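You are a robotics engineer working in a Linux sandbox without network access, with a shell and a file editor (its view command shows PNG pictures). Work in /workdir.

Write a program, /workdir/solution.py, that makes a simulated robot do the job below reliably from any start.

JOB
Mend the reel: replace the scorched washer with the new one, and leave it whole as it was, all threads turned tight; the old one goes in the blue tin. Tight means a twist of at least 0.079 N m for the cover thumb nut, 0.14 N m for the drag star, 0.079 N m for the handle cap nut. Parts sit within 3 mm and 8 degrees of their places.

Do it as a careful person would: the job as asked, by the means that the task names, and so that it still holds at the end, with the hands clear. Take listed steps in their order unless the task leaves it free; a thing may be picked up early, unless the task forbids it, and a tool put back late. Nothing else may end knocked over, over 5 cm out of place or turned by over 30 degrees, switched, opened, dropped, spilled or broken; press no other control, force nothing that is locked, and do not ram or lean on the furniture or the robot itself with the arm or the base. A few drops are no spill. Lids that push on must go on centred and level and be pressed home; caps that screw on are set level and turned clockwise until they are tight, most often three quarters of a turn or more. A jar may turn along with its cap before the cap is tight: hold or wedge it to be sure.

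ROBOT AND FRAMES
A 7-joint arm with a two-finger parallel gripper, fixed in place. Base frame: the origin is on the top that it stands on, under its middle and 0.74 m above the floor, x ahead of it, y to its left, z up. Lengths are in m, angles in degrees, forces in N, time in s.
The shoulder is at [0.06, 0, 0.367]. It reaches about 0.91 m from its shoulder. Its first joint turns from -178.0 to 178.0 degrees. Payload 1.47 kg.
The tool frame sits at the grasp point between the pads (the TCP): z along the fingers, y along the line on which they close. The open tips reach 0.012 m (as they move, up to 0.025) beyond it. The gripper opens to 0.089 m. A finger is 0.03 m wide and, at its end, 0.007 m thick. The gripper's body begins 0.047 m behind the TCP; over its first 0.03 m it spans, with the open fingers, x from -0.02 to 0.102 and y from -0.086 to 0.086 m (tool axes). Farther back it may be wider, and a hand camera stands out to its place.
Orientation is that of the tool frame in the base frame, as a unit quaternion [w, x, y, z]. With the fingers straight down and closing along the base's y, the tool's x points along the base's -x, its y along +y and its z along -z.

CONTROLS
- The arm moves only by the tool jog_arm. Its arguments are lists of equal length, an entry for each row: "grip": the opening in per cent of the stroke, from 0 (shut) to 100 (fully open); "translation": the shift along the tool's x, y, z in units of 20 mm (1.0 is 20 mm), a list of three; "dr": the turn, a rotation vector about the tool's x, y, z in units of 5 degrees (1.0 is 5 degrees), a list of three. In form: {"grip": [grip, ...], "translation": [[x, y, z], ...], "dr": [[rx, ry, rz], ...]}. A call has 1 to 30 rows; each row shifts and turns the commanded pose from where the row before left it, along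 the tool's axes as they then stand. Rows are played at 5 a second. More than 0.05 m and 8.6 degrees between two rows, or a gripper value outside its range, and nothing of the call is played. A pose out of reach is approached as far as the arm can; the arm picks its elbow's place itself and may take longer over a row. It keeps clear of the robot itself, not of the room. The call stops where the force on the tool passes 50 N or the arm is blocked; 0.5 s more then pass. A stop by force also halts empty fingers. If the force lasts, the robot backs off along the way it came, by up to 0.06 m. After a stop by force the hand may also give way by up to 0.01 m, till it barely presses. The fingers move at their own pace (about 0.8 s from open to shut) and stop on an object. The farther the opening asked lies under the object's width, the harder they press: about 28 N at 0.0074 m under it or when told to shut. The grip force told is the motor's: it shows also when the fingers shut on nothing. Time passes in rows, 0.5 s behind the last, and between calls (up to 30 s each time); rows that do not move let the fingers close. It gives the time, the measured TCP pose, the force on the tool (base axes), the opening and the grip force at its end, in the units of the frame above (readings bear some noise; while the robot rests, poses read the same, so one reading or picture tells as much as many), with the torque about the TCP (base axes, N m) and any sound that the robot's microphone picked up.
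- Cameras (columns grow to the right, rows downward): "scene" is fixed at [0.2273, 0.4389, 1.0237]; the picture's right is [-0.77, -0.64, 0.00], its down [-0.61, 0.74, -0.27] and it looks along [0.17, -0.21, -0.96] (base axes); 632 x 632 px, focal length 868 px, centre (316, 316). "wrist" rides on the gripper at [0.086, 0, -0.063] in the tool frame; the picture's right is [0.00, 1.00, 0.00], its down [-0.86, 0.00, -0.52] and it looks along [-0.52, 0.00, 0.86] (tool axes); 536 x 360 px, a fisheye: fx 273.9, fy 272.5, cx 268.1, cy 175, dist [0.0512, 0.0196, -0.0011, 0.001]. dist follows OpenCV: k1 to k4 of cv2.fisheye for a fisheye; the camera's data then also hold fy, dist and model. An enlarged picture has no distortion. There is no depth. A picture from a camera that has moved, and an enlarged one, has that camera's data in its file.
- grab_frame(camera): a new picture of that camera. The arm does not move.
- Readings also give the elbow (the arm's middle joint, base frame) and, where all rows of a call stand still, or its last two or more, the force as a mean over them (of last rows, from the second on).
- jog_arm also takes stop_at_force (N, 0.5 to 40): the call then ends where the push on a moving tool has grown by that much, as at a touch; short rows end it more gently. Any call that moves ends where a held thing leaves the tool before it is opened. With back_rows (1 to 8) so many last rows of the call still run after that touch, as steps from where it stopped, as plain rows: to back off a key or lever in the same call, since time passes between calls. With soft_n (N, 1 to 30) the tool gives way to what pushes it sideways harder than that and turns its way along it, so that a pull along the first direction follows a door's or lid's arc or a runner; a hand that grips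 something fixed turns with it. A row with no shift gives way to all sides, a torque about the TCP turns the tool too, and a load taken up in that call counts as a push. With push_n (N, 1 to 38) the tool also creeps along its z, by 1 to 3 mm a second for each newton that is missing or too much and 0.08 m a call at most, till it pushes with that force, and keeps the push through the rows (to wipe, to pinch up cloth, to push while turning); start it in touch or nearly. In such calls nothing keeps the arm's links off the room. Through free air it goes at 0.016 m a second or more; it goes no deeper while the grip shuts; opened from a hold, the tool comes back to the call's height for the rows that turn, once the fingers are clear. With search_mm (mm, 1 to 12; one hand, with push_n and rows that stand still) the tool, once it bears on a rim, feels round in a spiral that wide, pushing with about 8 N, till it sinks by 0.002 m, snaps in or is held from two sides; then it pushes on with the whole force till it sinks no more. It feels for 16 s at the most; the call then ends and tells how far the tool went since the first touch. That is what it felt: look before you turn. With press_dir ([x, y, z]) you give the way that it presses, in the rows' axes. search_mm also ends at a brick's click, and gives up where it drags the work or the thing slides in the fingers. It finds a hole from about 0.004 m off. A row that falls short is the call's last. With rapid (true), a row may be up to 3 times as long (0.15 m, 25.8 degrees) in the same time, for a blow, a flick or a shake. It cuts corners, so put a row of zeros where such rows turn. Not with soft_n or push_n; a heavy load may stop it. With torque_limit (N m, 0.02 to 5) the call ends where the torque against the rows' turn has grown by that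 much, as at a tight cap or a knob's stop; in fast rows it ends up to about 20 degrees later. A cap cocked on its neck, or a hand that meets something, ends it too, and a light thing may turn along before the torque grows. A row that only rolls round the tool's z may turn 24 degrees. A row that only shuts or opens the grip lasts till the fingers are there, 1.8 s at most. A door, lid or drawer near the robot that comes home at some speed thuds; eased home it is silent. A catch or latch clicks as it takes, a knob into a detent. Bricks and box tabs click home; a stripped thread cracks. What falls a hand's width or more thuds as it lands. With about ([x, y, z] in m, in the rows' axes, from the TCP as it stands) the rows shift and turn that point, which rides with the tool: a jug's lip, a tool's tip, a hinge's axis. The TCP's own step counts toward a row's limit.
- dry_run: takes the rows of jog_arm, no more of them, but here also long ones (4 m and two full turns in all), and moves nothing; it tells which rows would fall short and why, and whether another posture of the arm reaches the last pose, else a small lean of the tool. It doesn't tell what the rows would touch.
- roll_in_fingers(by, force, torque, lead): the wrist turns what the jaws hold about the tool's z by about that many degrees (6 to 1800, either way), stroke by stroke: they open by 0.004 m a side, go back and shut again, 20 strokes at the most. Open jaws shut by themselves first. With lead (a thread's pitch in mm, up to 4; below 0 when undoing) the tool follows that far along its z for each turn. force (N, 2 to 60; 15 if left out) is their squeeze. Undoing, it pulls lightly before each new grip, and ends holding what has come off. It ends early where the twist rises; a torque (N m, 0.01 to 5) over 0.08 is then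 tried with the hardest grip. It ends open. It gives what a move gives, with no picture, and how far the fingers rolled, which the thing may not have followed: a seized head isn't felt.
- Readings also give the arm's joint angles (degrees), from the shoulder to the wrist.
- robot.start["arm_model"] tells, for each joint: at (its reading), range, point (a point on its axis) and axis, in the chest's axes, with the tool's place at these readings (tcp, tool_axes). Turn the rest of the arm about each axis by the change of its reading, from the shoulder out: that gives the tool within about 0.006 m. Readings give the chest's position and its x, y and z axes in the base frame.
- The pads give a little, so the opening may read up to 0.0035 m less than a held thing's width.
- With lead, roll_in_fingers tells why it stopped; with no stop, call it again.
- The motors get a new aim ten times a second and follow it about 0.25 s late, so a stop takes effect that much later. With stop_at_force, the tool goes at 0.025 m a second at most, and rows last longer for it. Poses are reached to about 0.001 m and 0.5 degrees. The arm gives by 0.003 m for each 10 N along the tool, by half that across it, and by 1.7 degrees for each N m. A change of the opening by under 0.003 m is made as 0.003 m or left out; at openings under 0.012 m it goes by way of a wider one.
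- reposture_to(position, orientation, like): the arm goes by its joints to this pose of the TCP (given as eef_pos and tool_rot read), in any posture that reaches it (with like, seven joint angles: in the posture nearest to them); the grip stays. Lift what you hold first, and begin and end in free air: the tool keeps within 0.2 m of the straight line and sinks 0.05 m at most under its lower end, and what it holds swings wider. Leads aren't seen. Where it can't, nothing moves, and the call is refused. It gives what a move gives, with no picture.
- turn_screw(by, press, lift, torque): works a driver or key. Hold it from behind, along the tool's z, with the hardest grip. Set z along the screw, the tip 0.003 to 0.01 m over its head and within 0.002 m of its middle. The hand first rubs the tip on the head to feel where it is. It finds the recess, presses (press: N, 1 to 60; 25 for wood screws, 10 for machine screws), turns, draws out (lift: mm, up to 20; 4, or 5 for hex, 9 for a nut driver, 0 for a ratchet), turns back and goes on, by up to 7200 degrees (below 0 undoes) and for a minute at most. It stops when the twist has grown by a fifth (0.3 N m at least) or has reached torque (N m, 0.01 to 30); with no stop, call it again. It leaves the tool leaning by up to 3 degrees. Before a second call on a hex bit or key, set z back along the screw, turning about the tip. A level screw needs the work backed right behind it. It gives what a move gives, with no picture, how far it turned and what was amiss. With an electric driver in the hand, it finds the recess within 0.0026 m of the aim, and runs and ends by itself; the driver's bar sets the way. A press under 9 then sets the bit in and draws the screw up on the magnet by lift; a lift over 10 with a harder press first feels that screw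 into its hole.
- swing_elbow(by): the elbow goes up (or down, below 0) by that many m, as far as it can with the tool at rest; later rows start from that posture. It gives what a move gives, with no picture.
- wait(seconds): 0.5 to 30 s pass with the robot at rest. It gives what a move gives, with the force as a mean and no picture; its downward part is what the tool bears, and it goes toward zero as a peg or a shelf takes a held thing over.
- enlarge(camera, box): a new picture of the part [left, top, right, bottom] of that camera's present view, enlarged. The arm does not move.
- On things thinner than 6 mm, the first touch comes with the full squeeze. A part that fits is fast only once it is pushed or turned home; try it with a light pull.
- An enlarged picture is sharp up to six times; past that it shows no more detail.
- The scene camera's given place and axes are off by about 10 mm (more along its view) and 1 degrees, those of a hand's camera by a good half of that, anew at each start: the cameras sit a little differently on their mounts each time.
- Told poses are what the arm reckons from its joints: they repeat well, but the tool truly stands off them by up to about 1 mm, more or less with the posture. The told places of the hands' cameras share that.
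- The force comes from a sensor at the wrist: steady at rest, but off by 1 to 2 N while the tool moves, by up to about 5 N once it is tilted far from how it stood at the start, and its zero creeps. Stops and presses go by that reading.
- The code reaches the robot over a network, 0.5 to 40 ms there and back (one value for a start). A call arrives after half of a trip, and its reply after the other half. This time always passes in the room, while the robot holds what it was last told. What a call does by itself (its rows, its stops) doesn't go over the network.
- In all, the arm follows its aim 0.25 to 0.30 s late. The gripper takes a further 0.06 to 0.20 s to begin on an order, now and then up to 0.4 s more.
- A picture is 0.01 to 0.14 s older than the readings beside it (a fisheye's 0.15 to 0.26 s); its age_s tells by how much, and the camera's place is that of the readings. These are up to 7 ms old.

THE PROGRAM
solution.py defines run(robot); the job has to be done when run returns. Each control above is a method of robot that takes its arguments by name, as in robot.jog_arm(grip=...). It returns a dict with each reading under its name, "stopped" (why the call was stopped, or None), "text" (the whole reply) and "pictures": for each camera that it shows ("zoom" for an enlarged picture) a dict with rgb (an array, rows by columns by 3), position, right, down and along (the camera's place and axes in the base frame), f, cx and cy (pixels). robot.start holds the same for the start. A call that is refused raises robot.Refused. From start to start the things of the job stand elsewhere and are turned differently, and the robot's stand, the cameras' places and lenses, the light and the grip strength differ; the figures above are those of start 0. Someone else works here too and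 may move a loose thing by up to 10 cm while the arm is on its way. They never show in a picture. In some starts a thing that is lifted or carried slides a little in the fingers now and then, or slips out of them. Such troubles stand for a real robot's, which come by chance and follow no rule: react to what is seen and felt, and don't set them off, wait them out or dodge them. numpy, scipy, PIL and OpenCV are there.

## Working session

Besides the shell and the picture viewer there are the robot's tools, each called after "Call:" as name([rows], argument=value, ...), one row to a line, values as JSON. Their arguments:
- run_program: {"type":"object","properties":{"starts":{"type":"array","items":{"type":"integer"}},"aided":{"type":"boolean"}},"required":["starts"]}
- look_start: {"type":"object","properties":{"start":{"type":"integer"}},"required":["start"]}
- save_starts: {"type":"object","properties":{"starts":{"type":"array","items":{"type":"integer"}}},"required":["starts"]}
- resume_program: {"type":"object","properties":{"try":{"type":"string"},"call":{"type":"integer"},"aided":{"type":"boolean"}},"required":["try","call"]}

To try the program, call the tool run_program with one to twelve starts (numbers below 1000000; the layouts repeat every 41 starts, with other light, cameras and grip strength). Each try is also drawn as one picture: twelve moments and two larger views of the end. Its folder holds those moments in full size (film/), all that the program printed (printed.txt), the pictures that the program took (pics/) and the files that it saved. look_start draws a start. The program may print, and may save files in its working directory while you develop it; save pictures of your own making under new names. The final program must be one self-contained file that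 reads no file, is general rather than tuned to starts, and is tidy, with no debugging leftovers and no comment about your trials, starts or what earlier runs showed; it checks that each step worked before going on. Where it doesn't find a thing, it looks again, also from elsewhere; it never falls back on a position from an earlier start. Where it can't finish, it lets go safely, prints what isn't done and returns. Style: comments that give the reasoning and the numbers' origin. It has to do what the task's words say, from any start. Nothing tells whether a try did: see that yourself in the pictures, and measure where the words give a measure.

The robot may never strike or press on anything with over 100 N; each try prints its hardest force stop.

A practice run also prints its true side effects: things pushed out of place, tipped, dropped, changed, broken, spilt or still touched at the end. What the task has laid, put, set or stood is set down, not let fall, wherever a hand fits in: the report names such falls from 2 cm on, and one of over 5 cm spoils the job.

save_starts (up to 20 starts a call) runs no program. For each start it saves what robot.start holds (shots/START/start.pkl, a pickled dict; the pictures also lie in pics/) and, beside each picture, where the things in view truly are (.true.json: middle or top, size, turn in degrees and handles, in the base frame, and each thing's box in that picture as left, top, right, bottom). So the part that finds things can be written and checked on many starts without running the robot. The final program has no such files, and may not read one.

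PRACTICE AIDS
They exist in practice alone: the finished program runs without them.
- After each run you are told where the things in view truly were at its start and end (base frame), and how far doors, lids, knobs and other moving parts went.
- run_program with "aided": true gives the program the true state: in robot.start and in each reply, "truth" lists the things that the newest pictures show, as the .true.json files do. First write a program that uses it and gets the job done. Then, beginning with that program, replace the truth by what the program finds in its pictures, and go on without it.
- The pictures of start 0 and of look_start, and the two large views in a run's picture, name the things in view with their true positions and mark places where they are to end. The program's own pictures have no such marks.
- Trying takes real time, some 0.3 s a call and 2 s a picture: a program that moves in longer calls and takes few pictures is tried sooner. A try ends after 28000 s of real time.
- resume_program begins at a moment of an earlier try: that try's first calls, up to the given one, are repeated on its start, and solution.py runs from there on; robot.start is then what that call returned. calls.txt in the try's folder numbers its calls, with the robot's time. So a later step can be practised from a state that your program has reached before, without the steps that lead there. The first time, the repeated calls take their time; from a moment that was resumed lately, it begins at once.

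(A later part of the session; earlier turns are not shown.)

```bash
cd /workdir && cat dev/parts/60_hold.py; cat dev/r1.py dev/r3.py dev/debug.py tmp/mk.py
```

```text
    # -- holding ---------------------------------------------------------------------------------

    def grip_point(self, part, pose, yaw):
        # The cap nut is held 4 mm towards the camera, so that the fingers miss the counterweight.
        pos = pose[:3] - about_z(yaw)[:, 0] * (0.004 if part is self.cap else 0)
        return pos + [0, 0, part.tips + tip_reach(part.span)]

    def between_fingers(self, thing, pose):
        """Looks from where the hand is. Returns how far the thing is from pose, in the hand's axes."""
        middle, radius = self.extent(thing.shape, pose)
        view = self.zoom(middle, radius + 0.008)
        hand, half = np.r_[self.arm.measured()[0], self.arm.yaw], 500 * self.arm.width
        fingers = Shape()
        for side in (-1, 1):
            fingers.block([(x, side * y) for x in (-15, 15) for y in (half, half + 12)], -1000 * tip_reach(self.arm.width), 40)
        others = fingers.at(hand).blocks
        _, found = search(view, thing.shape, pose, 0.006, 0.0003, range(-6, 7, 2) if thing.period else (0,), others)[0]
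        free = (0, 1, 3) if thing.period else (0, 1)
        found, fit = refine([view], thing.shape, found, free, 0.0006, others)
        tilted, fit2 = refine([view], thing.shape, np.r_[found, 0, 0], (*free, 2, 4), 0.0006, others)
        off = np.r_[about_z(-hand[3]) @ (found - pose)[:3], wrap(found[3] - pose[3]), tilted[4]]
        note(f"  between {_:.2f} {fit:.2f} {off * [1e3, 1e3, 1e3, 1, 1]} | {fit2:.2f} {about_z(-hand[3]) @ (tilted[:3] - pose[:3]) * 1e3}")
        return off if fit > 0.3 else np.full(5, np.inf)

    def grasp(self, part, pose, yaw):
        arm, pos = self.arm, self.grip_point(part, pose, yaw)
        # Of the handle, only the counterweight (22 mm) comes near the fingers.
        above = pos[2] - part.tips + 0.006 + (0.022 if part is self.handle else part.shape.points[:, 2].max())
        self.travel(np.r_[pos[:2], above], yaw, part.wide)
        if part not in self.mounted and np.hypot(*self.between_fingers(part, pose)[:2]) > 0.003:
            raise Trouble(f"the {part.name} is no longer where it was")
        # The force reading wavers while the arm moves, so only a second stop counts.
        if all(self.feel_to(pos[2], 3, 0.003) and arm.pos[2] > pos[2] + 0.0015 for _ in range(2)):
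            raise Trouble(f"the fingers met something beside the {part.name}")
        self.must(arm.move(opening=0))
        show(self, "grasp")
        if abs(arm.width - part.span) > 0.0025:
            arm.move(opening=part.wide)
            raise Trouble(f"the fingers did not close on the {part.name}")
        # The jaws centre it sideways, and square it if it isn't round.
        self.held, part.pose = part, None
        self.hold = relative(np.r_[arm.measured()[0], yaw], pose) * [1, 0, 1, 1]
        if part is not self.cover:
            self.hold[3] = 180 * round(self.hold[3] / 180) if part is self.handle else 180

    def release(self):
        part, self.held = self.held, None
        self.must(self.arm.move(opening=part.wide))
        self.must(self.arm.move(dz=0.02, step=0.005))

    def tcp_for(self, pose, yaw):
        """Where the TCP has to be for the held part's foot to be at pose."""
        pos = pose[:3] - about_z(yaw) @ self.hold[:3]
        return pose[:3] - tool_axes(pos, yaw) @ (self.hold[:3] * [1, -1, -1])

    def foot(self):
        return self.arm.measured()[0][2] + self.hold[2]

    def pick_up(self, part):
        """Takes a loose part, with the hand as near its usual yaw as the things round it allow."""
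        self.locate(part)
        step = {self.star: 60, self.handle: 180}.get(part, 15)
        first = wrap(part.pose[3] - self.facing, step) if part.period else 0
        turns = sorted((turn for turn in first + np.arange(-180, 181, step) if abs(turn) <= 150), key=abs)
        for margin in (0.008, 0.004, 0.0):
            for yaw in self.facing + np.array(turns):
                pos = self.grip_point(part, part.pose, yaw)
                others = self.obstacles(part)
                others = others[np.linalg.norm(others[:, :2] - part.pose[:2], axis=1) > 0.005]     # its peg
                if self.lowest(pos[None], [yaw], part.wide, others, margin)[0] < pos[2]:
                    self.grasp(part, part.pose, yaw)
                    self.must(self.arm.move(dz=0.015, step=0.003))
                    return
        raise Trouble(f"there is no room for the fingers round the {part.name}")

    # -- laying down -----------------------------------------------------------------------------

    def free_place(self, part, hold, yaw, kept=()):
        """The nearest place on the board with room for the part and the hand, within easy reach."""
        grid = np.stack(np.meshgrid(np.arange(*BOARD_X, 0.005), np.arange(*BOARD_Y, 0.005)), -1).reshape(-1, 2)
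        fits = np.ones(len(grid), bool)
        for x, y, radius, _ in placed(part.bulk, np.r_[0, 0, 0, yaw + hold[3] - self.board[3]]):
            for along, (low, high) in zip((grid + [x, y]).T, (BOARD_X, BOARD_Y)):
                fits &= (along > low + radius + 0.02) & (along < high - radius - 0.02)
        spots = grid @ about_z(self.board[3])[:2, :2].T + self.board[:2]
        obstacles = np.array([*self.obstacles(), *self.blocked, *kept])
        fits &= self.lowest(spots - (about_z(yaw) @ hold[:3])[:2], [yaw], part.wide, obstacles, 0.009,
                            placed(part.bulk, hold), hold[2]) < BOARD - hold[2]
        reach = radius_of(spots)
        fits &= (reach > NEAR + 0.005) & (reach < FAR - 0.03)
        if not fits.any():
            raise Trouble(f"there is no room to lay the {part.name} down")
        # Best are places from which a shift by 0.1 m doesn't take a part out of reach.
        cost = np.linalg.norm(spots - within(self.reel, part.post)[:2], axis=1) \
            + np.abs(reach - np.clip(reach, NEAR + 0.06, FAR - 0.1))
        return np.r_[spots[np.argmin(np.where(fits, cost, np.inf))], BOARD, yaw + hold[3]]

    def set_down(self, pose, yaw):
        """Lowers the held part till it bears, and lets go; False if it met something too early."""
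        pos = self.tcp_for(pose, yaw)
        self.travel(pos + [0, 0, 0.04], yaw)
        self.feel_to(pos[2] + 0.008, 3, 0.005)
        for _ in range(4):
            touched = self.feel_to(pos[2] - 0.004, 2)
            show(self, f"set {touched} {(self.foot() - pose[2]) * 1e3:.1f}")
            if self.foot() < pose[2] + 0.002:
                break
        # A part that has slid in the fingers hangs lower, but by less than the 12 mm that they hold.
        if self.foot() > pose[2] + 0.012:
            return False
        self.held.pose = pose
        self.release()
        return True

    def lay_down(self):
        """Lays the held part on the board, turned as it sits on the reel if the wrist can do that."""
        part, kept = self.held, []
        yaw = self.facing + (np.clip(wrap(180 - self.hold[3]), -120, 120) if part.period == 360 else 0)
        if self.new.pose is not None:
            kept.append([*self.new.pose[:2], 0.036, BOARD + 0.01])     # for the fingers that fetch it
        if self.cover in self.mounted:
            place = self.free_place(self.cover, mm(0, 0, -50, 180), self.facing, kept)
            kept.append([*place[:2], 0.058, BOARD + 0.01])
        for _ in range(3):
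            pose = self.free_place(part, self.hold, yaw, kept)
            note(f"place {part.name} {relative(self.board, pose)}")
            if self.set_down(pose, yaw):
                return
            self.blocked.append([*pose[:2], 0.04, LOOSE])
        raise Trouble(f"the {part.name} could not be laid down")

    # -- threads ---------------------------------------------------------------------------------

    def sweep(self, part):
        """The yaws between which the hand works a thread, and the angle from flat to flat.

        The camera stays off the leaflet's side; at the cap nut the fingers stay off the counterweight."""
        low, high = (-36, 36) if part is self.cap else (-60, 120)
        return self.facing + low, self.facing + high, 60 if part is self.star else 36

    def arc(self, axis, end, opening, lead=0.0, pace=23.0):
        """Goals that turn the hand about an upright axis, rising by lead for each turn to the left."""
        start, z = self.arm.yaw, self.arm.pos[2]
        yaws = np.linspace(start, end, max(1, int(np.ceil(abs(end - start) / pace))) + 1)[1:]
        return [(np.r_[self.tcp_for(axis, yaw)[:2], z + lead * (yaw - start) / 360], yaw, opening) for yaw in yaws]

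    def regrip(self, axis, yaw):
        part, back = self.held, self.arc(axis, yaw, self.held.wide)
        stopped = self.arm.follow([(self.arm.pos, self.arm.yaw, part.wide), *back, (back[-1][0], yaw, 0)])
        self.must(stopped)

    def comes_free(self, slack):
        """Pulls lightly, a mm at a time: the reel would tilt at about 4 N."""
        arm, start = self.arm, self.arm.pos.copy()
        for rise in (0.001, 0.002, 0.003, 0.004, 0.005):
            self.must(arm.follow([(start + [0, 0, rise], arm.yaw, arm.opening)] * 3))
            note(f"  pull {rise} {slack - arm.force[2]:.1f}")
            if slack - arm.force[2] > 2.0:
                self.must(arm.move(start))
                return False
        return True

    def unscrew(self, part, pose):
        """Turns the part left, stroke by stroke, till it is off its thread and hangs in the fingers."""
        arm = self.arm
        while part.rise < THREAD + 4 * PITCH:
            start, end, _ = self.sweep(part)
            if not self.held:
                shift = wrap(pose[3] - start, part.period) if part.period else 0
                self.settle()
                slack = arm.force
                self.grasp(part, pose, start + shift)
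            else:
                self.regrip(pose, start + shift)
            self.must(arm.follow(self.arc(pose, end + shift, 0, PITCH, 23 if part.rise > 0.0004 else 12)))
            part.rise += PITCH * (end - start) / 360
            show(self, f"undo {part.rise * 1e3:.1f}")
            if part.rise > THREAD - 0.6 * PITCH and self.comes_free(slack[2]):
                return
            # A tight thread turns the reel along at first, and the hand then drags it sideways.
            if np.hypot(*(arm.force - slack)[:2]) > 4.5 and part.rise < THREAD - PITCH:
                self.release()
                pose = self.seen_on_reel(part)
        self.release()
        raise Trouble(f"the {part.name} does not come off")

    def screw_on(self, part, seat):
        """Starts the thread, runs the part down and turns it tight."""
        arm = self.arm
        end, start, flat = self.sweep(part)
        slack = arm.force[2]
        self.feel_down(part, seat[2] + THREAD + 0.0015)
        for _ in range(3):
            self.must(arm.move(dz=-0.001))
            turned = 0
            while turned < 140:
                if arm.yaw < start - 1:
                    self.regrip(seat, start)
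                self.feel(self.arc(seat, end, 0, PITCH, 12), torque_limit=part.tight)
                turned += start - end
            show(self, "started")
            if not self.comes_free(slack):
                break
            self.must(arm.follow(self.arc(seat, start, 0)))
            self.feel_down(part, seat[2] + THREAD + 0.0015)
        else:
            raise Trouble(f"the thread of the {part.name} does not take")
        self.mounted.append(part)
        seated = False
        while turned < 9 * 360:
            self.regrip(seat, arm.yaw + flat * np.floor((start - arm.yaw + 1) / flat))
            before = arm.yaw
            # A stop comes a quarter of a second late, so the last turn before the seat is slow.
            goals = self.arc(seat, end, 0, PITCH, 3 if seated else 23 if turned < 4.9 * 360 else 6)[:30]
            # If the fingers slip before that twist, a quarter less is still over what is asked.
            stopped = self.feel(goals, torque_limit=part.tight * (1 if turned < 7 * 360 else 0.75))
            turned += before - arm.yaw
            show(self, f"do {turned / 360:.2f} {stopped}")
            # It is tight once the twist is met again at once, from a fresh grip.
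            if seated and stopped and before - arm.yaw < 15:
                return
            seated = stopped
        raise Trouble(f"the {part.name} does not get tight")

    # -- taking apart ----------------------------------------------------------------------------

    def seen_on_reel(self, part):
        pose = self.on_reel(part)
        if pose is None:
            raise Trouble(f"the {part.name} is not on its post")
        return pose

    def lift_off(self):
        """Draws the held part off its post; if it jams, it is left there."""
        part = self.held
        clear = max(part.post[2] + 0.005 - self.hold[2], self.arm.pos[2])
        jammed = all(self.feel_to(clear, 4, 0.003) for _ in range(4))
        show(self, f"lifted {jammed}")
        if part in self.mounted:
            self.mounted.remove(part)
        if jammed:
            self.mounted.append(part)
            self.must(self.arm.move(dz=-0.002))
            self.release()
            raise Trouble(f"the {part.name} jams on its post")

    def take_off(self, part):
        pose = self.seen_on_reel(part)
        if part.tight:
            self.unscrew(part, pose)
        else:
            self.grasp(part, pose, self.facing + (wrap(pose[3] + 180 - self.facing) if part.period else 0))
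        self.lift_off()

    def remove(self, part):
        if part in self.mounted:
            self.take_off(part)
            self.lay_down()
        self.locate(part)

    def in_tin(self):
        """True if the old washer lies inside the tin, whose floor is 96 by 76 mm."""
        self.locate(self.tin)
        pose, fit, _ = self.pinpoint(WASHER, self.tin.pose + [0, 0, TIN_FLOOR, 0], reach=0.032)
        if fit > 0.4 and (np.abs(relative(self.tin.pose, pose)[:2]) < [0.034, 0.024]).all():
            self.old.pose = pose
            return True
        return False

    def discard(self, part):
        if part not in self.mounted and self.in_tin():
            return
        self.locate(self.tin)
        if part in self.mounted:
            self.take_off(part)
        else:
            self.pick_up(part)
        for _ in range(3):
            floor = self.tin.pose + [0, 0, TIN_FLOOR, 0]
            yaw = self.facing + wrap(floor[3] - self.facing, 90)
            self.travel(self.tcp_for(floor, yaw) + [0, 0, 0.045], yaw)
            if np.hypot(*self.between_fingers(self.tin, self.tin.pose)[:2]) < 0.004 and self.set_down(floor, yaw):
                break
            self.locate(self.tin)
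        if self.held or not self.in_tin():
            raise Trouble(f"the {part.name} did not get into the tin")

    # -- putting together ------------------------------------------------------------------------

    def seat_of(self, part):
        """Where a part's foot has to go, from the reel as a whole and a close look at its post's tip."""
        self.see_reel()
        post, seat = within(self.reel, part.post), within(self.reel, part.seat)
        tip, fit, _ = self.pinpoint(TIP, post, reach=0.002)
        return seat + (tip - post) * (0.7 if fit > 0.4 and np.linalg.norm(tip - post) < 0.0015 else 0)

    def bring_over(self, part, seat, yaw):
        """Carries the held part to just over its post, and makes sure that it hasn't slid."""
        self.travel(self.tcp_for(np.r_[seat[:2], part.post[2] + 0.004], yaw), yaw)
        off = np.abs(self.between_fingers(part, within(np.r_[self.arm.measured()[0], self.arm.yaw], self.hold)))
        show(self, "over")
        if (off > [0.0013, 0.0018, 1, 2.5, 6]).any():
            raise Trouble(f"the {part.name} has slid in the fingers")

    def feel_down(self, part, depth):
        """Lowers the held part on its post till it bears below depth, nudging it where it catches."""
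        arm = self.arm
        nudges = [(0.001 * np.cos(a), 0.001 * np.sin(a), 0) for a in np.radians([0, 180, 90, 270, 45, 225, 135, 315])]
        if part.period == 360:
            # A degree moves the cover's holes by 0.8 mm; the handle's square needs more.
            nudges[2:2] = [(0, 0, turn * (1 if part is self.cover else 2.5)) for turn in (1, -1, 2, -2)]
        centre, yaw, left = arm.pos[:2], arm.yaw, list(nudges)
        for _ in range(30):
            before = self.foot()
            self.feel_to(part.seat[2] - self.hold[2] - 0.003, 3 if not part.tight else 2.5,
                         0.0005 if before < depth + 0.008 else 0.001)
            show(self, "down")
            if self.foot() < depth:
                return
            if before - self.foot() > 0.003:
                centre, yaw, left = arm.pos[:2], arm.yaw, list(nudges)
            elif left:
                x, y, turn = left.pop(0)
                self.must(arm.move(dz=0.0015))
                self.must(arm.move(np.r_[centre + [x, y], arm.pos[2]], yaw + turn))
            else:
                break
        raise Trouble(f"the {part.name} catches on its post")

    def seated(self, part):
        """Half the 3 mm and 8 degrees allowed."""
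        pose = self.on_reel(part)
        return pose is not None and part.rise < 0.0015 and (part.period != 360 or abs(wrap(pose[3] - self.reel[3])) < 4)

    def install(self, part):
        if part in self.mounted:
            if not part.tight and self.seated(part):
                return
            self.remove(part)
        seat = self.seat_of(part)
        self.pick_up(part)
        turn = wrap(seat[3] - self.hold[3] - self.facing) if part.period == 360 else 0
        if abs(turn) > 45:
            raise Trouble(f"the {part.name} has to be laid down the right way round first")
        self.bring_over(part, seat, self.sweep(part)[1] if part.tight else self.facing + turn)
        if part.tight:
            self.screw_on(part, seat)
        else:
            self.feel_down(part, seat[2] + 0.0015)
            self.mounted.append(part)
        part.rise = 0.0
        self.release()
        if not self.seated(part):
            raise Trouble(f"the {part.name} is not down on its seat")

    # -- the whole -------------------------------------------------------------------------------

    def free_hand(self):
        """Leaves a held part on its thread, or else lays it on the board, and rises clear."""
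        if self.held in self.mounted:
            self.release()
        elif self.held:
            if np.linalg.norm(self.arm.pos[:2] - self.reel[:2]) < 0.05:
                self.lift_off()
            self.lay_down()
        self.must(self.arm.move(np.r_[self.arm.pos[:2], max(self.arm.pos[2], 0.25)], step=0.015))

    def persist(self, step, *parts):
        """Each step starts from whatever state it finds, so after a trouble it is simply done again."""
        for attempt in range(7):
            try:
                if attempt:
                    self.free_hand()
                step(*parts)
                return
            except (Trouble, self.robot.Refused) as trouble:
                print(f"{trouble}")
                troubled(self, trouble)
        raise Trouble("too many tries")

    def steps(self):
        return [("find the reel", self.find_reel), ("find the new washer and the tin", self.survey_board),
                *((f"take off the {part.name}", self.remove, part) for part in self.stack[::-1]),
                ("put the scorched washer in the tin", self.discard, self.old),
                *((f"put on the {part.name}", self.install, part) for part in (self.new, *self.stack))]
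@guarded
def run(robot):
    do_steps(Job(robot))
@guarded
def run(robot):
    job=restore(robot,STATE); job.free_hand(); do_steps(job,job._step)
np.set_printoptions(precision=3, suppress=True, linewidth=200)
import pickle, base64, traceback
def note(text):
    with open('log.txt','a') as f: f.write(text+'\n')
def guarded(f):
    def run(robot):
        try: f(robot)
        except Exception as e: note(traceback.format_exc()); print('FAILED',repr(e)[:200])
    return run
_calls=[0]
def show(job,tag=''):
    a=job.arm; r=a.now; p,R=a.measured(); T=about_z(-job.reel[3]); d=T@(p-job.reel[:3])*1e3; F=T@a.force; e=T@(p-a.pos)*1e3
    skip=('t','eef_pos','tool_rot','ft_force','wrist_torque','width','finger_force','joint angles','elbow','chest position','chest axes',"joints allow a turn about the tool's z of",'mean force')
    extra=[l for l in r['text'].split('\n') if l.split(':')[0] not in skip and 'asked' not in l]
    foot=f" foot={job.foot()*1e3:.1f}" if job.held else f" tip={(p[2]-tip_reach(a.width))*1e3:.1f}"
    note(f"  {tag} c={_calls[0]} t={r['t']:.0f} p=({d[0]:.1f},{d[1]:.1f}){foot} e=({e[0]:.1f},{e[1]:.1f},{e[2]:.1f}) yaw={wrap(yaw_of(R)-job.facing):.1f} w={a.width*1e3:.1f} F=({F[0]:.1f},{F[1]:.1f},{F[2]:.1f}) Tz={a.twist} "+' | '.join(extra)[:90])
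_oc=Arm.call
def _call(self,name,**k):
    _calls[0]+=1; r=_oc(self,name,**k)
    if 'thud' in r['text'] or 'crack' in r['text']: note(f"!! sound c={_calls[0]} "+[l for l in r['text'].split('\n') if 'thud' in l or 'crack' in l][0])
    return r
Arm.call=_call
def dropped(job,part):
    show(job,f"!! DROP {part.name} at {relative(job.board,part.pose)}"); save(job,f'drop{_calls[0]}')
def troubled(job,t):
    if job.reel is not None: show(job,f"!! TROUBLE {t}")
    else: note(f"!! TROUBLE {t}")
    save(job,f'c{_calls[0]}')
def save(job,tag):
    d=dict(job.__dict__); d.pop('robot'); a=d.pop('arm'); d['_arm']={k:v for k,v in a.__dict__.items() if k not in('robot','now')}; d['_calls']=_calls[0]
    d.pop('lens'); parts=job.things
    class P(pickle.Pickler):
        def persistent_id(s,o):
            if isinstance(o,Thing): return ('part',parts.index(o))
    d['_parts']=[{k:v for k,v in p.__dict__.items() if k in('pose','rise','lie')} for p in parts]
    for k in [k for k in d if k.startswith('view')]: d.pop(k)
    with open(f'state_{tag}.pkl','wb') as f: P(f).dump(d)
    note(f'[saved {tag} at call {_calls[0]}]')
def restore(robot,blob):
    import io
    job=Job.__new__(Job); job.robot=robot; job.arm=Arm(robot)
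    st=dict(robot.start); pic=robot.grab_frame(camera='wrist')['pictures']['wrist']; st['pictures']={'wrist':pic}
    class Fake: start=st
    f=Job(Fake); parts=f.things; job.__dict__.update({k:v for k,v in f.__dict__.items() if k not in('robot','arm')})
    class U(pickle.Unpickler):
        def persistent_load(s,i): return parts[i[1]]
    d=U(io.BytesIO(base64.b64decode(blob))).load()
    job.arm.__dict__.update(d.pop('_arm')); _calls[0]=d.pop('_calls')+1
    for p,v in zip(parts,d.pop('_parts')): p.__dict__.update(v)
    job.__dict__.update(d); return job
def do_steps(job,first=0,last=99):
    for i,(name,*step) in list(enumerate(job.steps()))[first:last]:
        job._step=i; note(f"== {i} {name}"); job.persist(*step); job._step=i+1; save(job,f's{i+1}')
    job.free_hand(); note('DONE')
import sys,glob,base64,py_compile
def source():
    out=''
    for f in sorted(glob.glob('/workdir/dev/parts/*.py')):
        t=open(f).read().rstrip('\n')+'\n'
        out+=('\n' if t.startswith('    ') else '\n\n' if out else '')+t
    return out
if __name__=='__main__':
    src=source()+'\n\n'+open('/workdir/dev/debug.py').read()
    if len(sys.argv)>2: src+='STATE=%r\n'%base64.b64encode(open(sys.argv[2],'rb').read())
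    src+=open(sys.argv[1]).read()
    open('/workdir/solution.py','w').write(src); py_compile.compile('/workdir/solution.py',doraise=True)
```

```bash
cd /workdir && cat dev/r4.py; echo ------; tail -40 runs/025_start8/log.txt | cut -c1-260; echo -----; tail -30 runs/025_start1/log.txt | cut -c1-260; ls runs/025_start8
```

```text
@guarded
def run(robot):
    job=Job(robot); arm=job.arm; job.find_reel(); job.survey_board()
    job.pick_up(job.new)
    oz=job.zoom
    def zoom(p,r):
        v=oz(p,r); pos,rot=arm.measured()
        note(f"   cam in tool {rot.T@(np.array(v.picture['position'])-pos)*1e3} tilt {np.degrees(rot[:2,2])} q {arm.now['joint angles']}")
        return v
    job.zoom=zoom
    hand=lambda: np.r_[arm.measured()[0],arm.yaw]
    job.between_fingers(job.new,within(hand(),job.hold))
    for turn in (0,60,120,60,0,-60,0,120,120,0):
        job.travel(within(job.reel,mm(-22,36,230))[:3],job.facing+turn)
        note(f"turn {turn}"); job.between_fingers(job.new,within(hand(),job.hold))
    job.zoom=oz
    floor=job.tin.pose+[0,0,TIN_FLOOR,0]
    for dz in (0.15,0.08,0.04,0.005):
        st=arm.move(job.tcp_for(floor,job.facing)+[0,0,dz],job.facing)
        note(f"{dz} {st} {arm.now['joint angles']} {arm.now['elbow']} r={radius_of(arm.measured()[0]):.3f} "+arm.now['text'][-200:].replace('\n','|'))
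    note(str(robot.start['arm_model']))
------
  pinpoint 0.95 0.92 [-0.003 -0.     0.     0.   ]
  between 0.88 0.87 [-0.005  0.03   0.     0.     0.092] | 0.84 [-0.251  0.014 -0.418]
  grasp c=38 t=60 p=(170.0,-114.9) tip=31.4 e=(-0.1,-0.1,0.4) yaw=0.1 w=35.9 F=(0.4,0.1,0.1) Tz=0.0 
   cam in tool [ 86.665   0.091 -62.44 ] tilt [0.106 0.044] q [36.7, 17.0, 17.2, 150.7, -21.5, 13.9, 29.1]
  between 0.78 0.75 [ 0.071 -0.418  0.     0.    -0.185] | 0.82 [-0.492 -0.514 -0.593]
turn 0
   cam in tool [ 86.948   0.373 -62.339] tilt [0.106 0.044] q [21.7, 21.0, 17.8, 107.4, -8.0, 52.7, -1.9]
  between 0.70 0.67 [ 0.116 -0.511  0.     0.    -0.025] | 0.75 [-0.405 -0.645 -0.655]
turn 60
   cam in tool [ 86.253   1.009 -62.188] tilt [0.139 0.182] q [13.5, 22.2, 26.9, 107.4, -12.4, 53.0, -59.0]
  between 0.76 0.76 [-0.442 -1.351  0.     0.    -0.145] | 0.81 [-0.842 -1.298 -0.354]
turn 120
   cam in tool [ 85.548   0.194 -62.463] tilt [ 0.212 -0.144] q [5.4, 24.5, 36.5, 106.9, -17.9, 54.4, -114.8]
  between 0.66 0.71 [-2.129 -0.658  0.     0.    -0.475] | 0.79 [-2.017 -0.641  0.262]
turn 60
   cam in tool [ 86.581   0.864 -62.27 ] tilt [-0.161 -0.021] q [13.7, 22.4, 26.8, 106.9, -12.3, 53.7, -59.1]
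  between 0.74 0.76 [-0.238 -0.959  0.     0.    -0.351] | 0.86 [-0.887 -0.87  -0.695]
turn 0
   cam in tool [ 87.      0.242 -62.461] tilt [-0.106 -0.044] q [21.9, 21.1, 17.5, 107.2, -7.8, 53.0, -2.2]
  between 0.71 0.75 [-0.082 -0.325  0.     0.    -0.162] | 0.79 [-0.518 -0.396 -0.51 ]
turn -60
   cam in tool [ 87.122  -0.199 -62.233] tilt [ 0.212 -0.143] q [29.9, 20.2, 8.7, 107.5, -4.0, 52.4, 55.4]
  between 0.66 0.55 [ 0.436 -0.053  0.     0.     0.218] | 0.79 [ 0.032 -0.025 -0.647]
turn 0
   cam in tool [ 86.791   0.527 -62.261] tilt [-0.106 -0.044] q [22.0, 21.2, 17.4, 107.1, -7.7, 53.0, -1.9]
  between 0.74 0.82 [ 0.464 -0.546  0.     0.    -0.154] | 0.83 [ 0.08  -0.552 -0.45 ]
turn 120
   cam in tool [ 85.67    0.352 -62.384] tilt [-0.083  0.242] q [5.3, 24.4, 36.3, 106.9, -17.3, 54.2, -115.4]
  between 0.66 0.78 [-1.86  -0.473  0.     0.    -0.154] | 0.78 [-2.068 -0.48  -0.253]
turn 120
   cam in tool [ 85.696   0.449 -62.384] tilt [-0.083  0.242] q [5.3, 24.4, 36.3, 106.9, -17.3, 54.2, -115.4]
  between 0.67 0.79 [-1.641 -0.511  0.     0.    -0.082] | 0.78 [-1.804 -0.519 -0.204]
turn 0
   cam in tool [ 86.697   0.487 -62.287] tilt [-0.168 -0.194] q [22.2, 21.2, 17.2, 107.0, -7.7, 53.1, -2.2]
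  between 0.72 0.49 [ 0.234 -0.524  0.     0.    -0.377] | 0.78 [-0.763 -0.41  -1.198]
0.15 None [43.6, -41.3, 26.8, 171.9, 23.4, 48.9, 3.3] [-0.0709, -0.092, 0.6181] r=0.233  3.3]|elbow: [-0.0709, -0.092, 0.6181]|joints allow a turn about the tool's z of: [160.0, -240.0]|chest position: [0.0, -0.0002, 0.3672]|chest axes: [[1.0, 0.0, 0.0], [0.0,
0.08 None [42.5, -20.9, 31.8, 175.4, 26.6, 25.2, 3.1] [-0.0051, -0.0221, 0.6571] r=0.233 .2, 3.1]|elbow: [-0.0051, -0.0221, 0.6571]|joints allow a turn about the tool's z of: [40.0, 0.0]|chest position: [0.0, -0.0002, 0.3672]|chest axes: [[1.0, 0.0, 0.0], [0.0
0.04 the pose is out of reach [42.5, -21.0, 31.8, 175.3, 26.6, 25.3, 3.1] [-0.0051, -0.0221, 0.6571] r=0.233 t's body; short by 0.02 m and 0.0 degrees)|joints allow a turn about the tool's z of: [40.0, 0.0]|chest position: [0.0, -0.0002, 0.3672]|chest axes: [[
0.005 the pose is out of reach [42.5, -21.0, 31.8, 175.3, 26.6, 25.3, 3.1] [-0.0051, -0.0221, 0.6571] r=0.233 's body; short by 0.025 m and 0.0 degrees)|joints allow a turn about the tool's z of: [40.0, 0.0]|chest position: [0.0, -0.0002, 0.3672]|chest axes: [
{'at': [57.62, -4.32, 6.02, 118.02, 0.49, 66.27, -116.56], 'range': [[-175.0, 175.0], [-116.0, 118.0], [-175.0, 175.0], [-3.0, 181.0], [-175.0, 175.0], [-95.0, 178.0], [-175.0, 175.0]], 'point': [[0.06, 0.0, 0.0], [0.06, 0.0, 0.0], [0.0482, -0.0186, 0.2922], [
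-----
  between 0.74 0.73 [-0.28  -0.682  0.     0.    -0.502] | 0.78 [-0.753 -0.736 -0.501]
turn 120
   cam in tool [ 85.904   0.596 -62.167] tilt [ 0.161 -0.021] q [-100.7, 21.3, 36.4, 110.9, -15.6, 52.6, -131.5]
  between 0.66 0.65 [-1.585 -0.75   0.     0.    -0.555] | 0.74 [-1.511 -0.786  0.216]
turn 60
   cam in tool [ 86.861   1.012 -62.348] tilt [ 0.129 -0.099] q [-93.2, 19.7, 28.0, 111.1, -11.5, 51.9, -74.4]
  between 0.75 0.71 [-0.591 -0.674  0.     0.    -0.597] | 0.79 [-0.69  -0.68  -0.046]
turn 0
   cam in tool [ 86.81   -0.09  -62.339] tilt [ 0.106 -0.043] q [-83.6, 18.4, 17.5, 111.1, -6.9, 51.4, -18.1]
  between 0.73 0.74 [-0.154  0.361  0.     0.    -0.321] | 0.76 [-0.345  0.349 -0.193]
turn -60
   cam in tool [ 86.511  -0.573 -62.336] tilt [0.091 0.07 ] q [-77.3, 17.9, 10.7, 111.1, -4.0, 51.3, 40.0]
  between 0.76 0.64 [-0.521  0.279  0.     0.    -0.604] | 0.80 [-0.468  0.259  0.202]
turn 0
   cam in tool [ 86.997  -0.106 -62.267] tilt [0.044 0.106] q [-82.7, 18.4, 16.6, 110.9, -6.5, 51.6, -17.8]
  between 0.76 0.61 [-0.196  0.441  0.     0.    -0.518] | 0.77 [-0.014  0.379  0.296]
turn 120
   cam in tool [ 85.902   0.494 -62.204] tilt [ 0.07  -0.091] q [-99.9, 21.2, 35.5, 110.9, -15.2, 52.5, -131.8]
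  between 0.65 0.72 [-0.933 -0.809  0.     0.    -0.471] | 0.75 [-1.06  -0.81  -0.137]
turn 120
   cam in tool [ 85.902   0.494 -62.204] tilt [ 0.07  -0.091] q [-99.9, 21.2, 35.5, 110.9, -15.2, 52.5, -131.8]
  between 0.66 0.71 [-1.102 -0.734  0.     0.    -0.589] | 0.74 [-1.133 -0.703 -0.07 ]
turn 0
   cam in tool [ 86.786  -0.035 -62.466] tilt [0.044 0.106] q [-85.0, 18.6, 19.0, 110.9, -7.5, 51.7, -17.6]
  between 0.74 0.72 [-0.492  0.056  0.     0.    -0.439] | 0.75 [-0.468  0.047  0.092]
0.15 None [-78.4, -44.3, 19.4, 172.8, 14.7, 61.4, -29.3] [0.0433, 0.169, 0.611] r=0.181 61.4, -29.3]|elbow: [0.0433, 0.169, 0.611]|joints allow a turn about the tool's z of: [180.0, 0.0]|chest position: [0.0001, 0.0, 0.3671]|chest axes: [[1.0, 0.0, 0.0], [0.0,
0.08 None [-78.7, -25.2, 22.5, 177.1, 16.3, 38.3, -28.2] [0.0639, 0.083, 0.653] r=0.181 .3, -28.2]|elbow: [0.0639, 0.083, 0.653]|joints allow a turn about the tool's z of: [50.0, -200.0]|chest position: [0.0001, 0.0, 0.3671]|chest axes: [[1.0, 0.0, 0.0], [0.0,
0.04 None [-82.4, -9.0, 24.7, 177.0, 12.1, 22.2, -25.4] [0.082, 0.0021, 0.6638] r=0.181 .2, -25.4]|elbow: [0.082, 0.0021, 0.6638]|joints allow a turn about the tool's z of: [40.0, -20.0]|chest position: [0.0001, 0.0, 0.3671]|chest axes: [[1.0, 0.0, 0.0], [0.0,
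0.005 None [-86.1, 6.6, 16.9, 175.1, -20.2, 9.2, -4.1] [0.0809, -0.0829, 0.652] r=0.181 .2, -4.1]|elbow: [0.0809, -0.0829, 0.652]|joints allow a turn about the tool's z of: [70.0, -30.0]|chest position: [0.0001, 0.0, 0.3671]|chest axes: [[1.0, 0.0, 0.0], [0.0,
{'at': [-66.03, -1.26, -1.1, 105.97, 0.02, 75.32, 112.7], 'range': [[-175.0, 175.0], [-116.0, 118.0], [-175.0, 175.0], [-3.0, 181.0], [-175.0, 175.0], [-95.0, 178.0], [-175.0, 175.0]], 'point': [[0.06, 0.0, 0.0], [0.06, 0.0, 0.0], [0.0574, 0.0059, 0.293], [0.0
calls.txt
film
film.png
log.txt
pics
printed.txt
solution.py
```

```bash
cd /workdir && cat tmp/lay.py; cat dev/lib.py; ls shots | head -60; cat shots/8/pics/*scene*.true.json 2>/dev/null | head -c 2500
```

```text
import json,numpy as np,glob
for s in range(43):
    T={}
    for f in ('scene','wrist'):
        try: d=json.load(open(f'shots/{s}/pics/000_{f}.true.json'))
        except Exception: continue
        for t in d['things']: T.setdefault(t['name'],t)
    c=T.get('reel side cover')
    if not c: print(s,'no cover',list(T)); continue
    y=np.radians(c['yaw']); X=np.array([np.cos(y),np.sin(y)]); Y=np.array([-X[1],X[0]]); C=np.array(c['centre'][:2])
    rel=lambda p:(round(float((p[:2]-C)@X),3),round(float((p[:2]-C)@Y),3))
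    sc=json.load(open(f'shots/{s}/pics/000_scene.json'))
    o=[f"{k.split()[-1]}={rel(np.array(T[k]['centre']))},{(T[k]['yaw']-c['yaw']+180)%360-180:.0f}" for k in ('blue tin','new washer') if k in T]
    print(s,C,c['yaw'],'z',c['centre'][2],'base',rel(np.zeros(2)),*o,'cam',rel(np.array(sc['position'])),sc['position'][2],int(sc['f']))
import glob, json, os, sys, time
note=print
sys.path.insert(0,'/workdir/tmp'); import mk; exec(compile(mk.source(),'src','exec'))
np.set_printoptions(precision=3, suppress=True, linewidth=200)
sys.path.insert(0,'/workdir/tmp'); from mont import mont
def load(f):
    if not f.endswith('.png'): f=glob.glob(f+'*.png')[0]
    d=json.load(open(f[:-4]+'.json')); d={k:(np.array(v) if isinstance(v,list) else v) for k,v in d.items()}
    d['rgb']=cv2.imread(f)[...,::-1].copy(); d['file']=f; return d
def mnt(t,r): return np.r_[np.array(t)/1000,np.radians(r)]
CAL={13:mnt((-11.63,1.2,-7.4),(0.184,-0.087,-0.393)),15:mnt((-2.5,3.9,-10.8),(0.07,-0.07,-0.14)),8:mnt((-1.78,2.4,1.0),(0.15,0,0.65))}
def draw(view,puts,others=(),scale=1,label=None):
    im=np.ascontiguousarray(view.picture['rgb'][...,::-1]); im=cv2.resize(im,None,fx=scale,fy=scale,interpolation=cv2.INTER_CUBIC)
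    for put in (puts if isinstance(puts,list) else [puts]):
        s=put.seen(view,others)
        for u in view.pixels(put.points[s]): cv2.circle(im,tuple(int(x) for x in ((u+.5)*scale-.5)*16),12,(0,0,255),-1,cv2.LINE_AA,4)
    if label: cv2.putText(im,label,(4,16),0,0.5,(0,255,255),1)
    return im
def rzmap(views,centres,rs,zs):
    """mean radial edge strength of a ring for each r,z"""
    a=np.linspace(0,2*np.pi,90,endpoint=False); out=np.zeros((len(zs),len(rs)))
    for v,c in zip(views,centres):
        for i,z in enumerate(zs):
            P=np.stack([c[0]+rs[None]*np.cos(a)[:,None],c[1]+rs[None]*np.sin(a)[:,None],np.full((90,len(rs)),z)],-1)
            g=np.linalg.norm(np.gradient(v.sample(P),axis=1),axis=2)/((rs[1]-rs[0])/v.grain(np.r_[c[:2],z]))
            out[i]+=(np.sqrt(g)*v.shows(P)).mean(0)/len(views)
    return out
def peaks(m,rs,zs,n=5):
    from scipy.ndimage import maximum_filter
    k=np.argwhere((m==maximum_filter(m,size=(9,5)))); k=sorted(k,key=lambda t:-m[tuple(t)])[:n]
    return [(round(rs[j]*1e3,2),round(zs[i]*1e3,1),round(m[i,j],2)) for i,j in k]
0
1
10
11
12
13
14
15
16
17
18
19
2
20
21
22
23
24
25
26
27
28
29
3
30
31
32
33
34
35
36
37
38
39
4
40
41
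42
5
6
7
8
9
{"time_s": 0.0, "things": [{"name": "new washer", "centre": [0.248, 0.304, 0.033], "size": [0.036, 0.036, 0.006], "yaw": -135.0, "tilt": 0, "foot_top_z": [0.03, 0.036], "box": [361, 295, 381, 312]}, {"name": "reel side cover", "centre": [0.449, 0.343, 0.103], "size": [0.108, 0.108, 0.037], "yaw": -135.0, "tilt": 0, "foot_top_z": [0.084, 0.121], "box": [239, 306, 307, 367]}, {"name": "drag sleeve", "centre": [0.43, 0.324, 0.112], "size": [0.014, 0.013, 0.024], "yaw": -135.0, "tilt": 0, "foot_top_z": [0.1, 0.124], "box": [277, 316, 284, 323]}, {"name": "reel handle", "centre": [0.418, 0.312, 0.159], "size": [0.105, 0.023, 0.042], "yaw": -135.0, "tilt": 0, "foot_top_z": [0.138, 0.18], "box": [266, 259, 300, 323]}, {"name": "cover thumb nut", "centre": [0.439, 0.384, 0.112], "size": [0.016, 0.015, 0.013], "yaw": -135.0, "tilt": 0, "foot_top_z": [0.106, 0.119], "box": [283, 340, 295, 352]}, {"name": "cover thumb nut", "centre": [0.49, 0.333, 0.112], "size": [0.016, 0.015, 0.013], "yaw": -135.0, "tilt": 0, "foot_top_z": [0.106, 0.119], "box": [241, 327, 252, 339]}, {"name": "drag star", "centre": [0.43, 0.324, 0.129], "size": [0.056, 0.05, 0.01], "yaw": -135.0, "tilt": 0, "foot_top_z": [0.124, 0.134], "box": [262, 297, 297, 323]}, {"name": "handle cap nut", "centre": [0.43, 0.324, 0.151], "size": [0.016, 0.015, 0.013], "yaw": -135.0, "tilt": 0, "foot_top_z": [0.144, 0.157], "box": [273, 295, 284, 307]}, {"name": "tin", "top": [0.156, 0.212, 0.022], "size": [0.09, 0.07], "yaw": -135.0}, {"name": "trolling reel frame", "centre": [0.45, 0.341, 0.086], "size": [0.108, 0.112, 0.135], "yaw": -135.0, "tilt": 0, "foot_top_z": [0.018, 0.153], "box": [235, 343, 308, 388]}, {"name": "reel project board", "centre": [0.421, 0.371, 0.018], "size": [0.76, 0.3, 0.035], "yaw": -135.0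, "tilt": 0, "foot_top_z": [0.0, 0.035], "box": [94, 207, 437, 632]}, {"name": "blue tin", "centre": [0.156, 0.212, 0.029], "size": [0.1, 0.08, 0.022], "yaw": -135.0, "tilt": 0, "foot_top_z": [0.018, 0.04], "box": [365, 231, 417, 280]}]}
```

```bash
cd /workdir && python3 tmp/lay.py | cut -c1-170 | head -43; grep -n "^==\|saved s" runs/024_start37/log.txt | paste - - | cut -c1-120; grep -c . runs/024_start37/calls.txt; ls runs/024_start37/pics | wc -l
```

```text
0 [0.484 0.307] -135.0 z 0.103 base (0.559, -0.125) tin=(0.299, -0.115),0 washer=(0.169, -0.115),0 cam (0.088, -0.275) 1.0237 868
1 [ 0.272 -0.449] 135.0 z 0.103 base (0.51, -0.125) washer=(0.17, -0.115),0 cam (-0.107, -0.257) 1.0093 579
2 [ 0.343 -0.449] 135.0 z 0.103 base (0.56, -0.075) washer=(0.17, -0.115),0 cam (0.46, -0.7) 0.6672 868
3 [ 0.56  -0.075] 180.0 z 0.103 base (0.56, -0.075) tin=(0.3, -0.115),0 washer=(0.17, -0.115),0 cam (0.055, -0.258) 1.0109 864
4 [ 0.56  -0.075] 180.0 z 0.103 base (0.56, -0.075) tin=(0.3, -0.115),0 washer=(0.17, -0.115),0 cam (-0.043, -0.354) 0.9674 567
5 [0.484 0.308] -135.0 z 0.103 base (0.56, -0.124) tin=(0.3, -0.115),0 washer=(0.17, -0.115),0 cam (-0.226, -0.261) 0.9997 560
6 [0.484 0.307] -135.0 z 0.103 base (0.559, -0.125) tin=(0.299, -0.115),0 washer=(0.169, -0.115),0 cam (0.647, -0.584) 0.6145 868
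7 [ 0.308 -0.484] 135.0 z 0.103 base (0.56, -0.124) tin=(0.3, -0.115),0 washer=(0.17, -0.115),0 cam (-0.043, -0.271) 1.0329 571
8 [0.449 0.343] -135.0 z 0.103 base (0.56, -0.075) tin=(0.3, -0.115),0 washer=(0.17, -0.115),0 cam (-0.504, -0.251) 0.8658 600
9 [ 0.308 -0.484] 135.0 z 0.103 base (0.56, -0.124) washer=(0.17, -0.115),0 cam (0.093, -0.258) 1.0101 652
10 [ 0.308 -0.484] 135.0 z 0.103 base (0.56, -0.124) tin=(0.3, -0.115),0 washer=(0.17, -0.115),0 cam (0.582, -0.594) 0.6824 868
11 [ 0.308 -0.484] 135.0 z 0.103 base (0.56, -0.124) tin=(0.3, -0.115),0 washer=(0.17, -0.115),0 cam (-0.012, -0.549) 1.2906 868
12 [0.449 0.343] -135.0 z 0.103 base (0.56, -0.075) washer=(0.17, -0.115),0 cam (0.741, -0.297) 0.6619 647
13 [ 0.308 -0.484] 135.0 z 0.103 base (0.56, -0.124) tin=(0.3, -0.115),0 washer=(0.17, -0.115),0 cam (0.544, -0.782) 0.3447 868
14 [ 0.308 -0.484] 135.0 z 0.103 base (0.56, -0.124) tin=(0.3, -0.115),0 washer=(0.17, -0.115),0 cam (0.557, -0.441) 0.8119 868
15 [0.125 0.56 ] -90.0 z 0.103 base (0.56, -0.125) tin=(0.3, -0.115),0 washer=(0.17, -0.115),0 cam (-0.44, -0.258) 0.7602 633
16 [ 0.56  -0.125] 180.0 z 0.103 base (0.56, -0.125) tin=(0.223, -0.189),178 washer=(0.17, -0.115),0 cam (0.593, -0.738) 0.4363 868
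17 [0.125 0.56 ] -90.0 z 0.103 base (0.56, -0.125) washer=(0.17, -0.115),0 cam (0.038, -0.251) 1.0072 837
18 [ 0.308 -0.484] 135.0 z 0.103 base (0.56, -0.124) tin=(0.3, -0.115),0 washer=(0.17, -0.115),0 cam (-0.556, -0.273) 0.7407 594
19 [ 0.308 -0.484] 135.0 z 0.103 base (0.56, -0.124) tin=(0.3, -0.115),0 washer=(0.17, -0.115),0 cam (-0.538, -0.303) 0.7995 598
20 [ 0.308 -0.484] 135.0 z 0.103 base (0.56, -0.124) tin=(0.3, -0.115),0 washer=(0.17, -0.115),0 cam (0.159, -0.366) 1.0247 868
21 [ 0.308 -0.484] 135.0 z 0.103 base (0.56, -0.124) washer=(0.17, -0.115),0 cam (-0.067, -0.454) 1.3415 843
22 [ 0.308 -0.484] 135.0 z 0.103 base (0.56, -0.124) tin=(0.3, -0.115),0 washer=(0.17, -0.115),0 cam (0.15, -0.323) 1.0094 773
23 [ 0.308 -0.484] 135.0 z 0.103 base (0.56, -0.124) tin=(0.3, -0.115),0 washer=(0.17, -0.115),0 cam (-0.092, -0.265) 1.012 583
24 [0.484 0.307] -135.0 z 0.103 base (0.559, -0.125) tin=(0.299, -0.115),0 washer=(0.169, -0.115),0 cam (-0.002, -0.247) 1.059 592
25 [0.484 0.308] -135.0 z 0.103 base (0.56, -0.124) washer=(0.17, -0.115),0 cam (0.008, -0.278) 1.0126 868
26 [0.484 0.307] -135.0 z 0.103 base (0.559, -0.125) washer=(0.169, -0.115),0 cam (-0.473, -0.496) 1.0981 868
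27 [ 0.308 -0.484] 135.0 z 0.103 base (0.56, -0.124) washer=(0.17, -0.115),0 cam (0.637, -0.542) 0.6714 828
28 [0.449 0.343] -135.0 z 0.103 base (0.56, -0.075) tin=(0.3, -0.115),0 washer=(0.17, -0.115),0 cam (-0.036, -0.257) 0.9851 575
29 [ 0.308 -0.484] 135.0 z 0.103 base (0.56, -0.124) tin=(0.3, -0.115),0 washer=(0.17, -0.115),0 cam (-0.513, -0.529) 0.6435 574
30 [ 0.308 -0.484] 135.0 z 0.103 base (0.56, -0.124) tin=(0.3, -0.115),0 washer=(0.17, -0.115),0 cam (0.173, -0.244) 1.0275 581
31 [ 0.308 -0.484] 135.0 z 0.103 base (0.56, -0.124) tin=(0.3, -0.115),0 washer=(0.17, -0.115),0 cam (0.491, -0.496) 0.84 831
32 [ 0.308 -0.484] 135.0 z 0.103 base (0.56, -0.124) tin=(0.3, -0.115),0 washer=(0.17, -0.115),0 cam (-0.014, -0.379) 1.3303 868
33 [0.484 0.307] -135.0 z 0.103 base (0.559, -0.125) tin=(0.299, -0.115),0 washer=(0.169, -0.115),0 cam (-0.532, -0.576) 1.1113 832
34 [ 0.51  -0.075] 180.0 z 0.103 base (0.51, -0.075) washer=(0.17, -0.115),0 cam (0.214, -0.274) 1.0197 593
35 [ 0.308 -0.484] 135.0 z 0.103 base (0.56, -0.124) tin=(0.3, -0.115),0 washer=(0.17, -0.115),0 cam (-0.45, -0.43) 0.6904 605
36 [ 0.56  -0.075] 180.0 z 0.103 base (0.56, -0.075) tin=(0.3, -0.115),0 washer=(0.17, -0.115),0 cam (0.49, -0.562) 0.7911 842
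37 [ 0.51  -0.025] 180.0 z 0.103 base (0.51, -0.025) tin=(0.3, -0.115),0 washer=(0.17, -0.115),0 cam (-0.536, -0.339) 0.8011 586
38 [ 0.308 -0.484] 135.0 z 0.103 base (0.56, -0.124) tin=(0.3, -0.115),0 washer=(0.17, -0.115),0 cam (-0.391, -0.384) 0.8777 569
39 [ 0.308 -0.484] 135.0 z 0.103 base (0.56, -0.124) tin=(0.3, -0.115),0 washer=(0.17, -0.115),0 cam (0.126, -0.355) 0.9922 868
40 [ 0.308 -0.484] 135.0 z 0.103 base (0.56, -0.124) tin=(0.3, -0.115),0 washer=(0.17, -0.115),0 cam (0.518, -0.536) 0.7914 868
41 [0.484 0.307] -135.0 z 0.103 base (0.559, -0.125) tin=(0.299, -0.115),0 washer=(0.169, -0.115),0 cam (-0.475, -0.475) 0.6434 599
42 [ 0.272 -0.449] 135.0 z 0.103 base (0.51, -0.125) washer=(0.17, -0.115),0 cam (-0.101, -0.299) 1.0134 584
1:== 0 find the reel	9:[saved s1 at call 18]
10:== 1 find the new washer and the tin	15:[saved s2 at call 30]
16:== 2 take off the handle cap nut	70:[saved s3 at call 130]
71:== 3 take off the handle	80:[saved s4 at call 151]
81:== 4 take off the drag star	112:[saved s5 at call 209]
113:== 5 take off the sleeve	122:[saved s6 at call 231]
123:== 6 take off the cover thumb nut	155:[saved s7 at call 289]
156:== 7 take off the cover thumb nut	184:[saved s8 at call 342]
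185:== 8 take off the cover	194:[saved s9 at call 363]
195:== 9 put the scorched washer in the tin	209:[saved s10 at call 397]
210:== 10 put on the new washer	222:[saved s11 at call 429]
223:== 11 put on the cover	269:[saved s12 at call 548]
270:== 12 put on the cover thumb nut	301:[saved s13 at call 616]
302:== 13 put on the cover thumb nut	334:[saved s14 at call 685]
335:== 14 put on the sleeve	347:[saved s15 at call 716]
348:== 15 put on the drag star	470:[saved s16 at call 980]
471:== 16 put on the handle	484:[saved s17 at call 1011]
485:== 17 put on the handle cap nut	533:[saved s18 at call 1115]
1116
288
```

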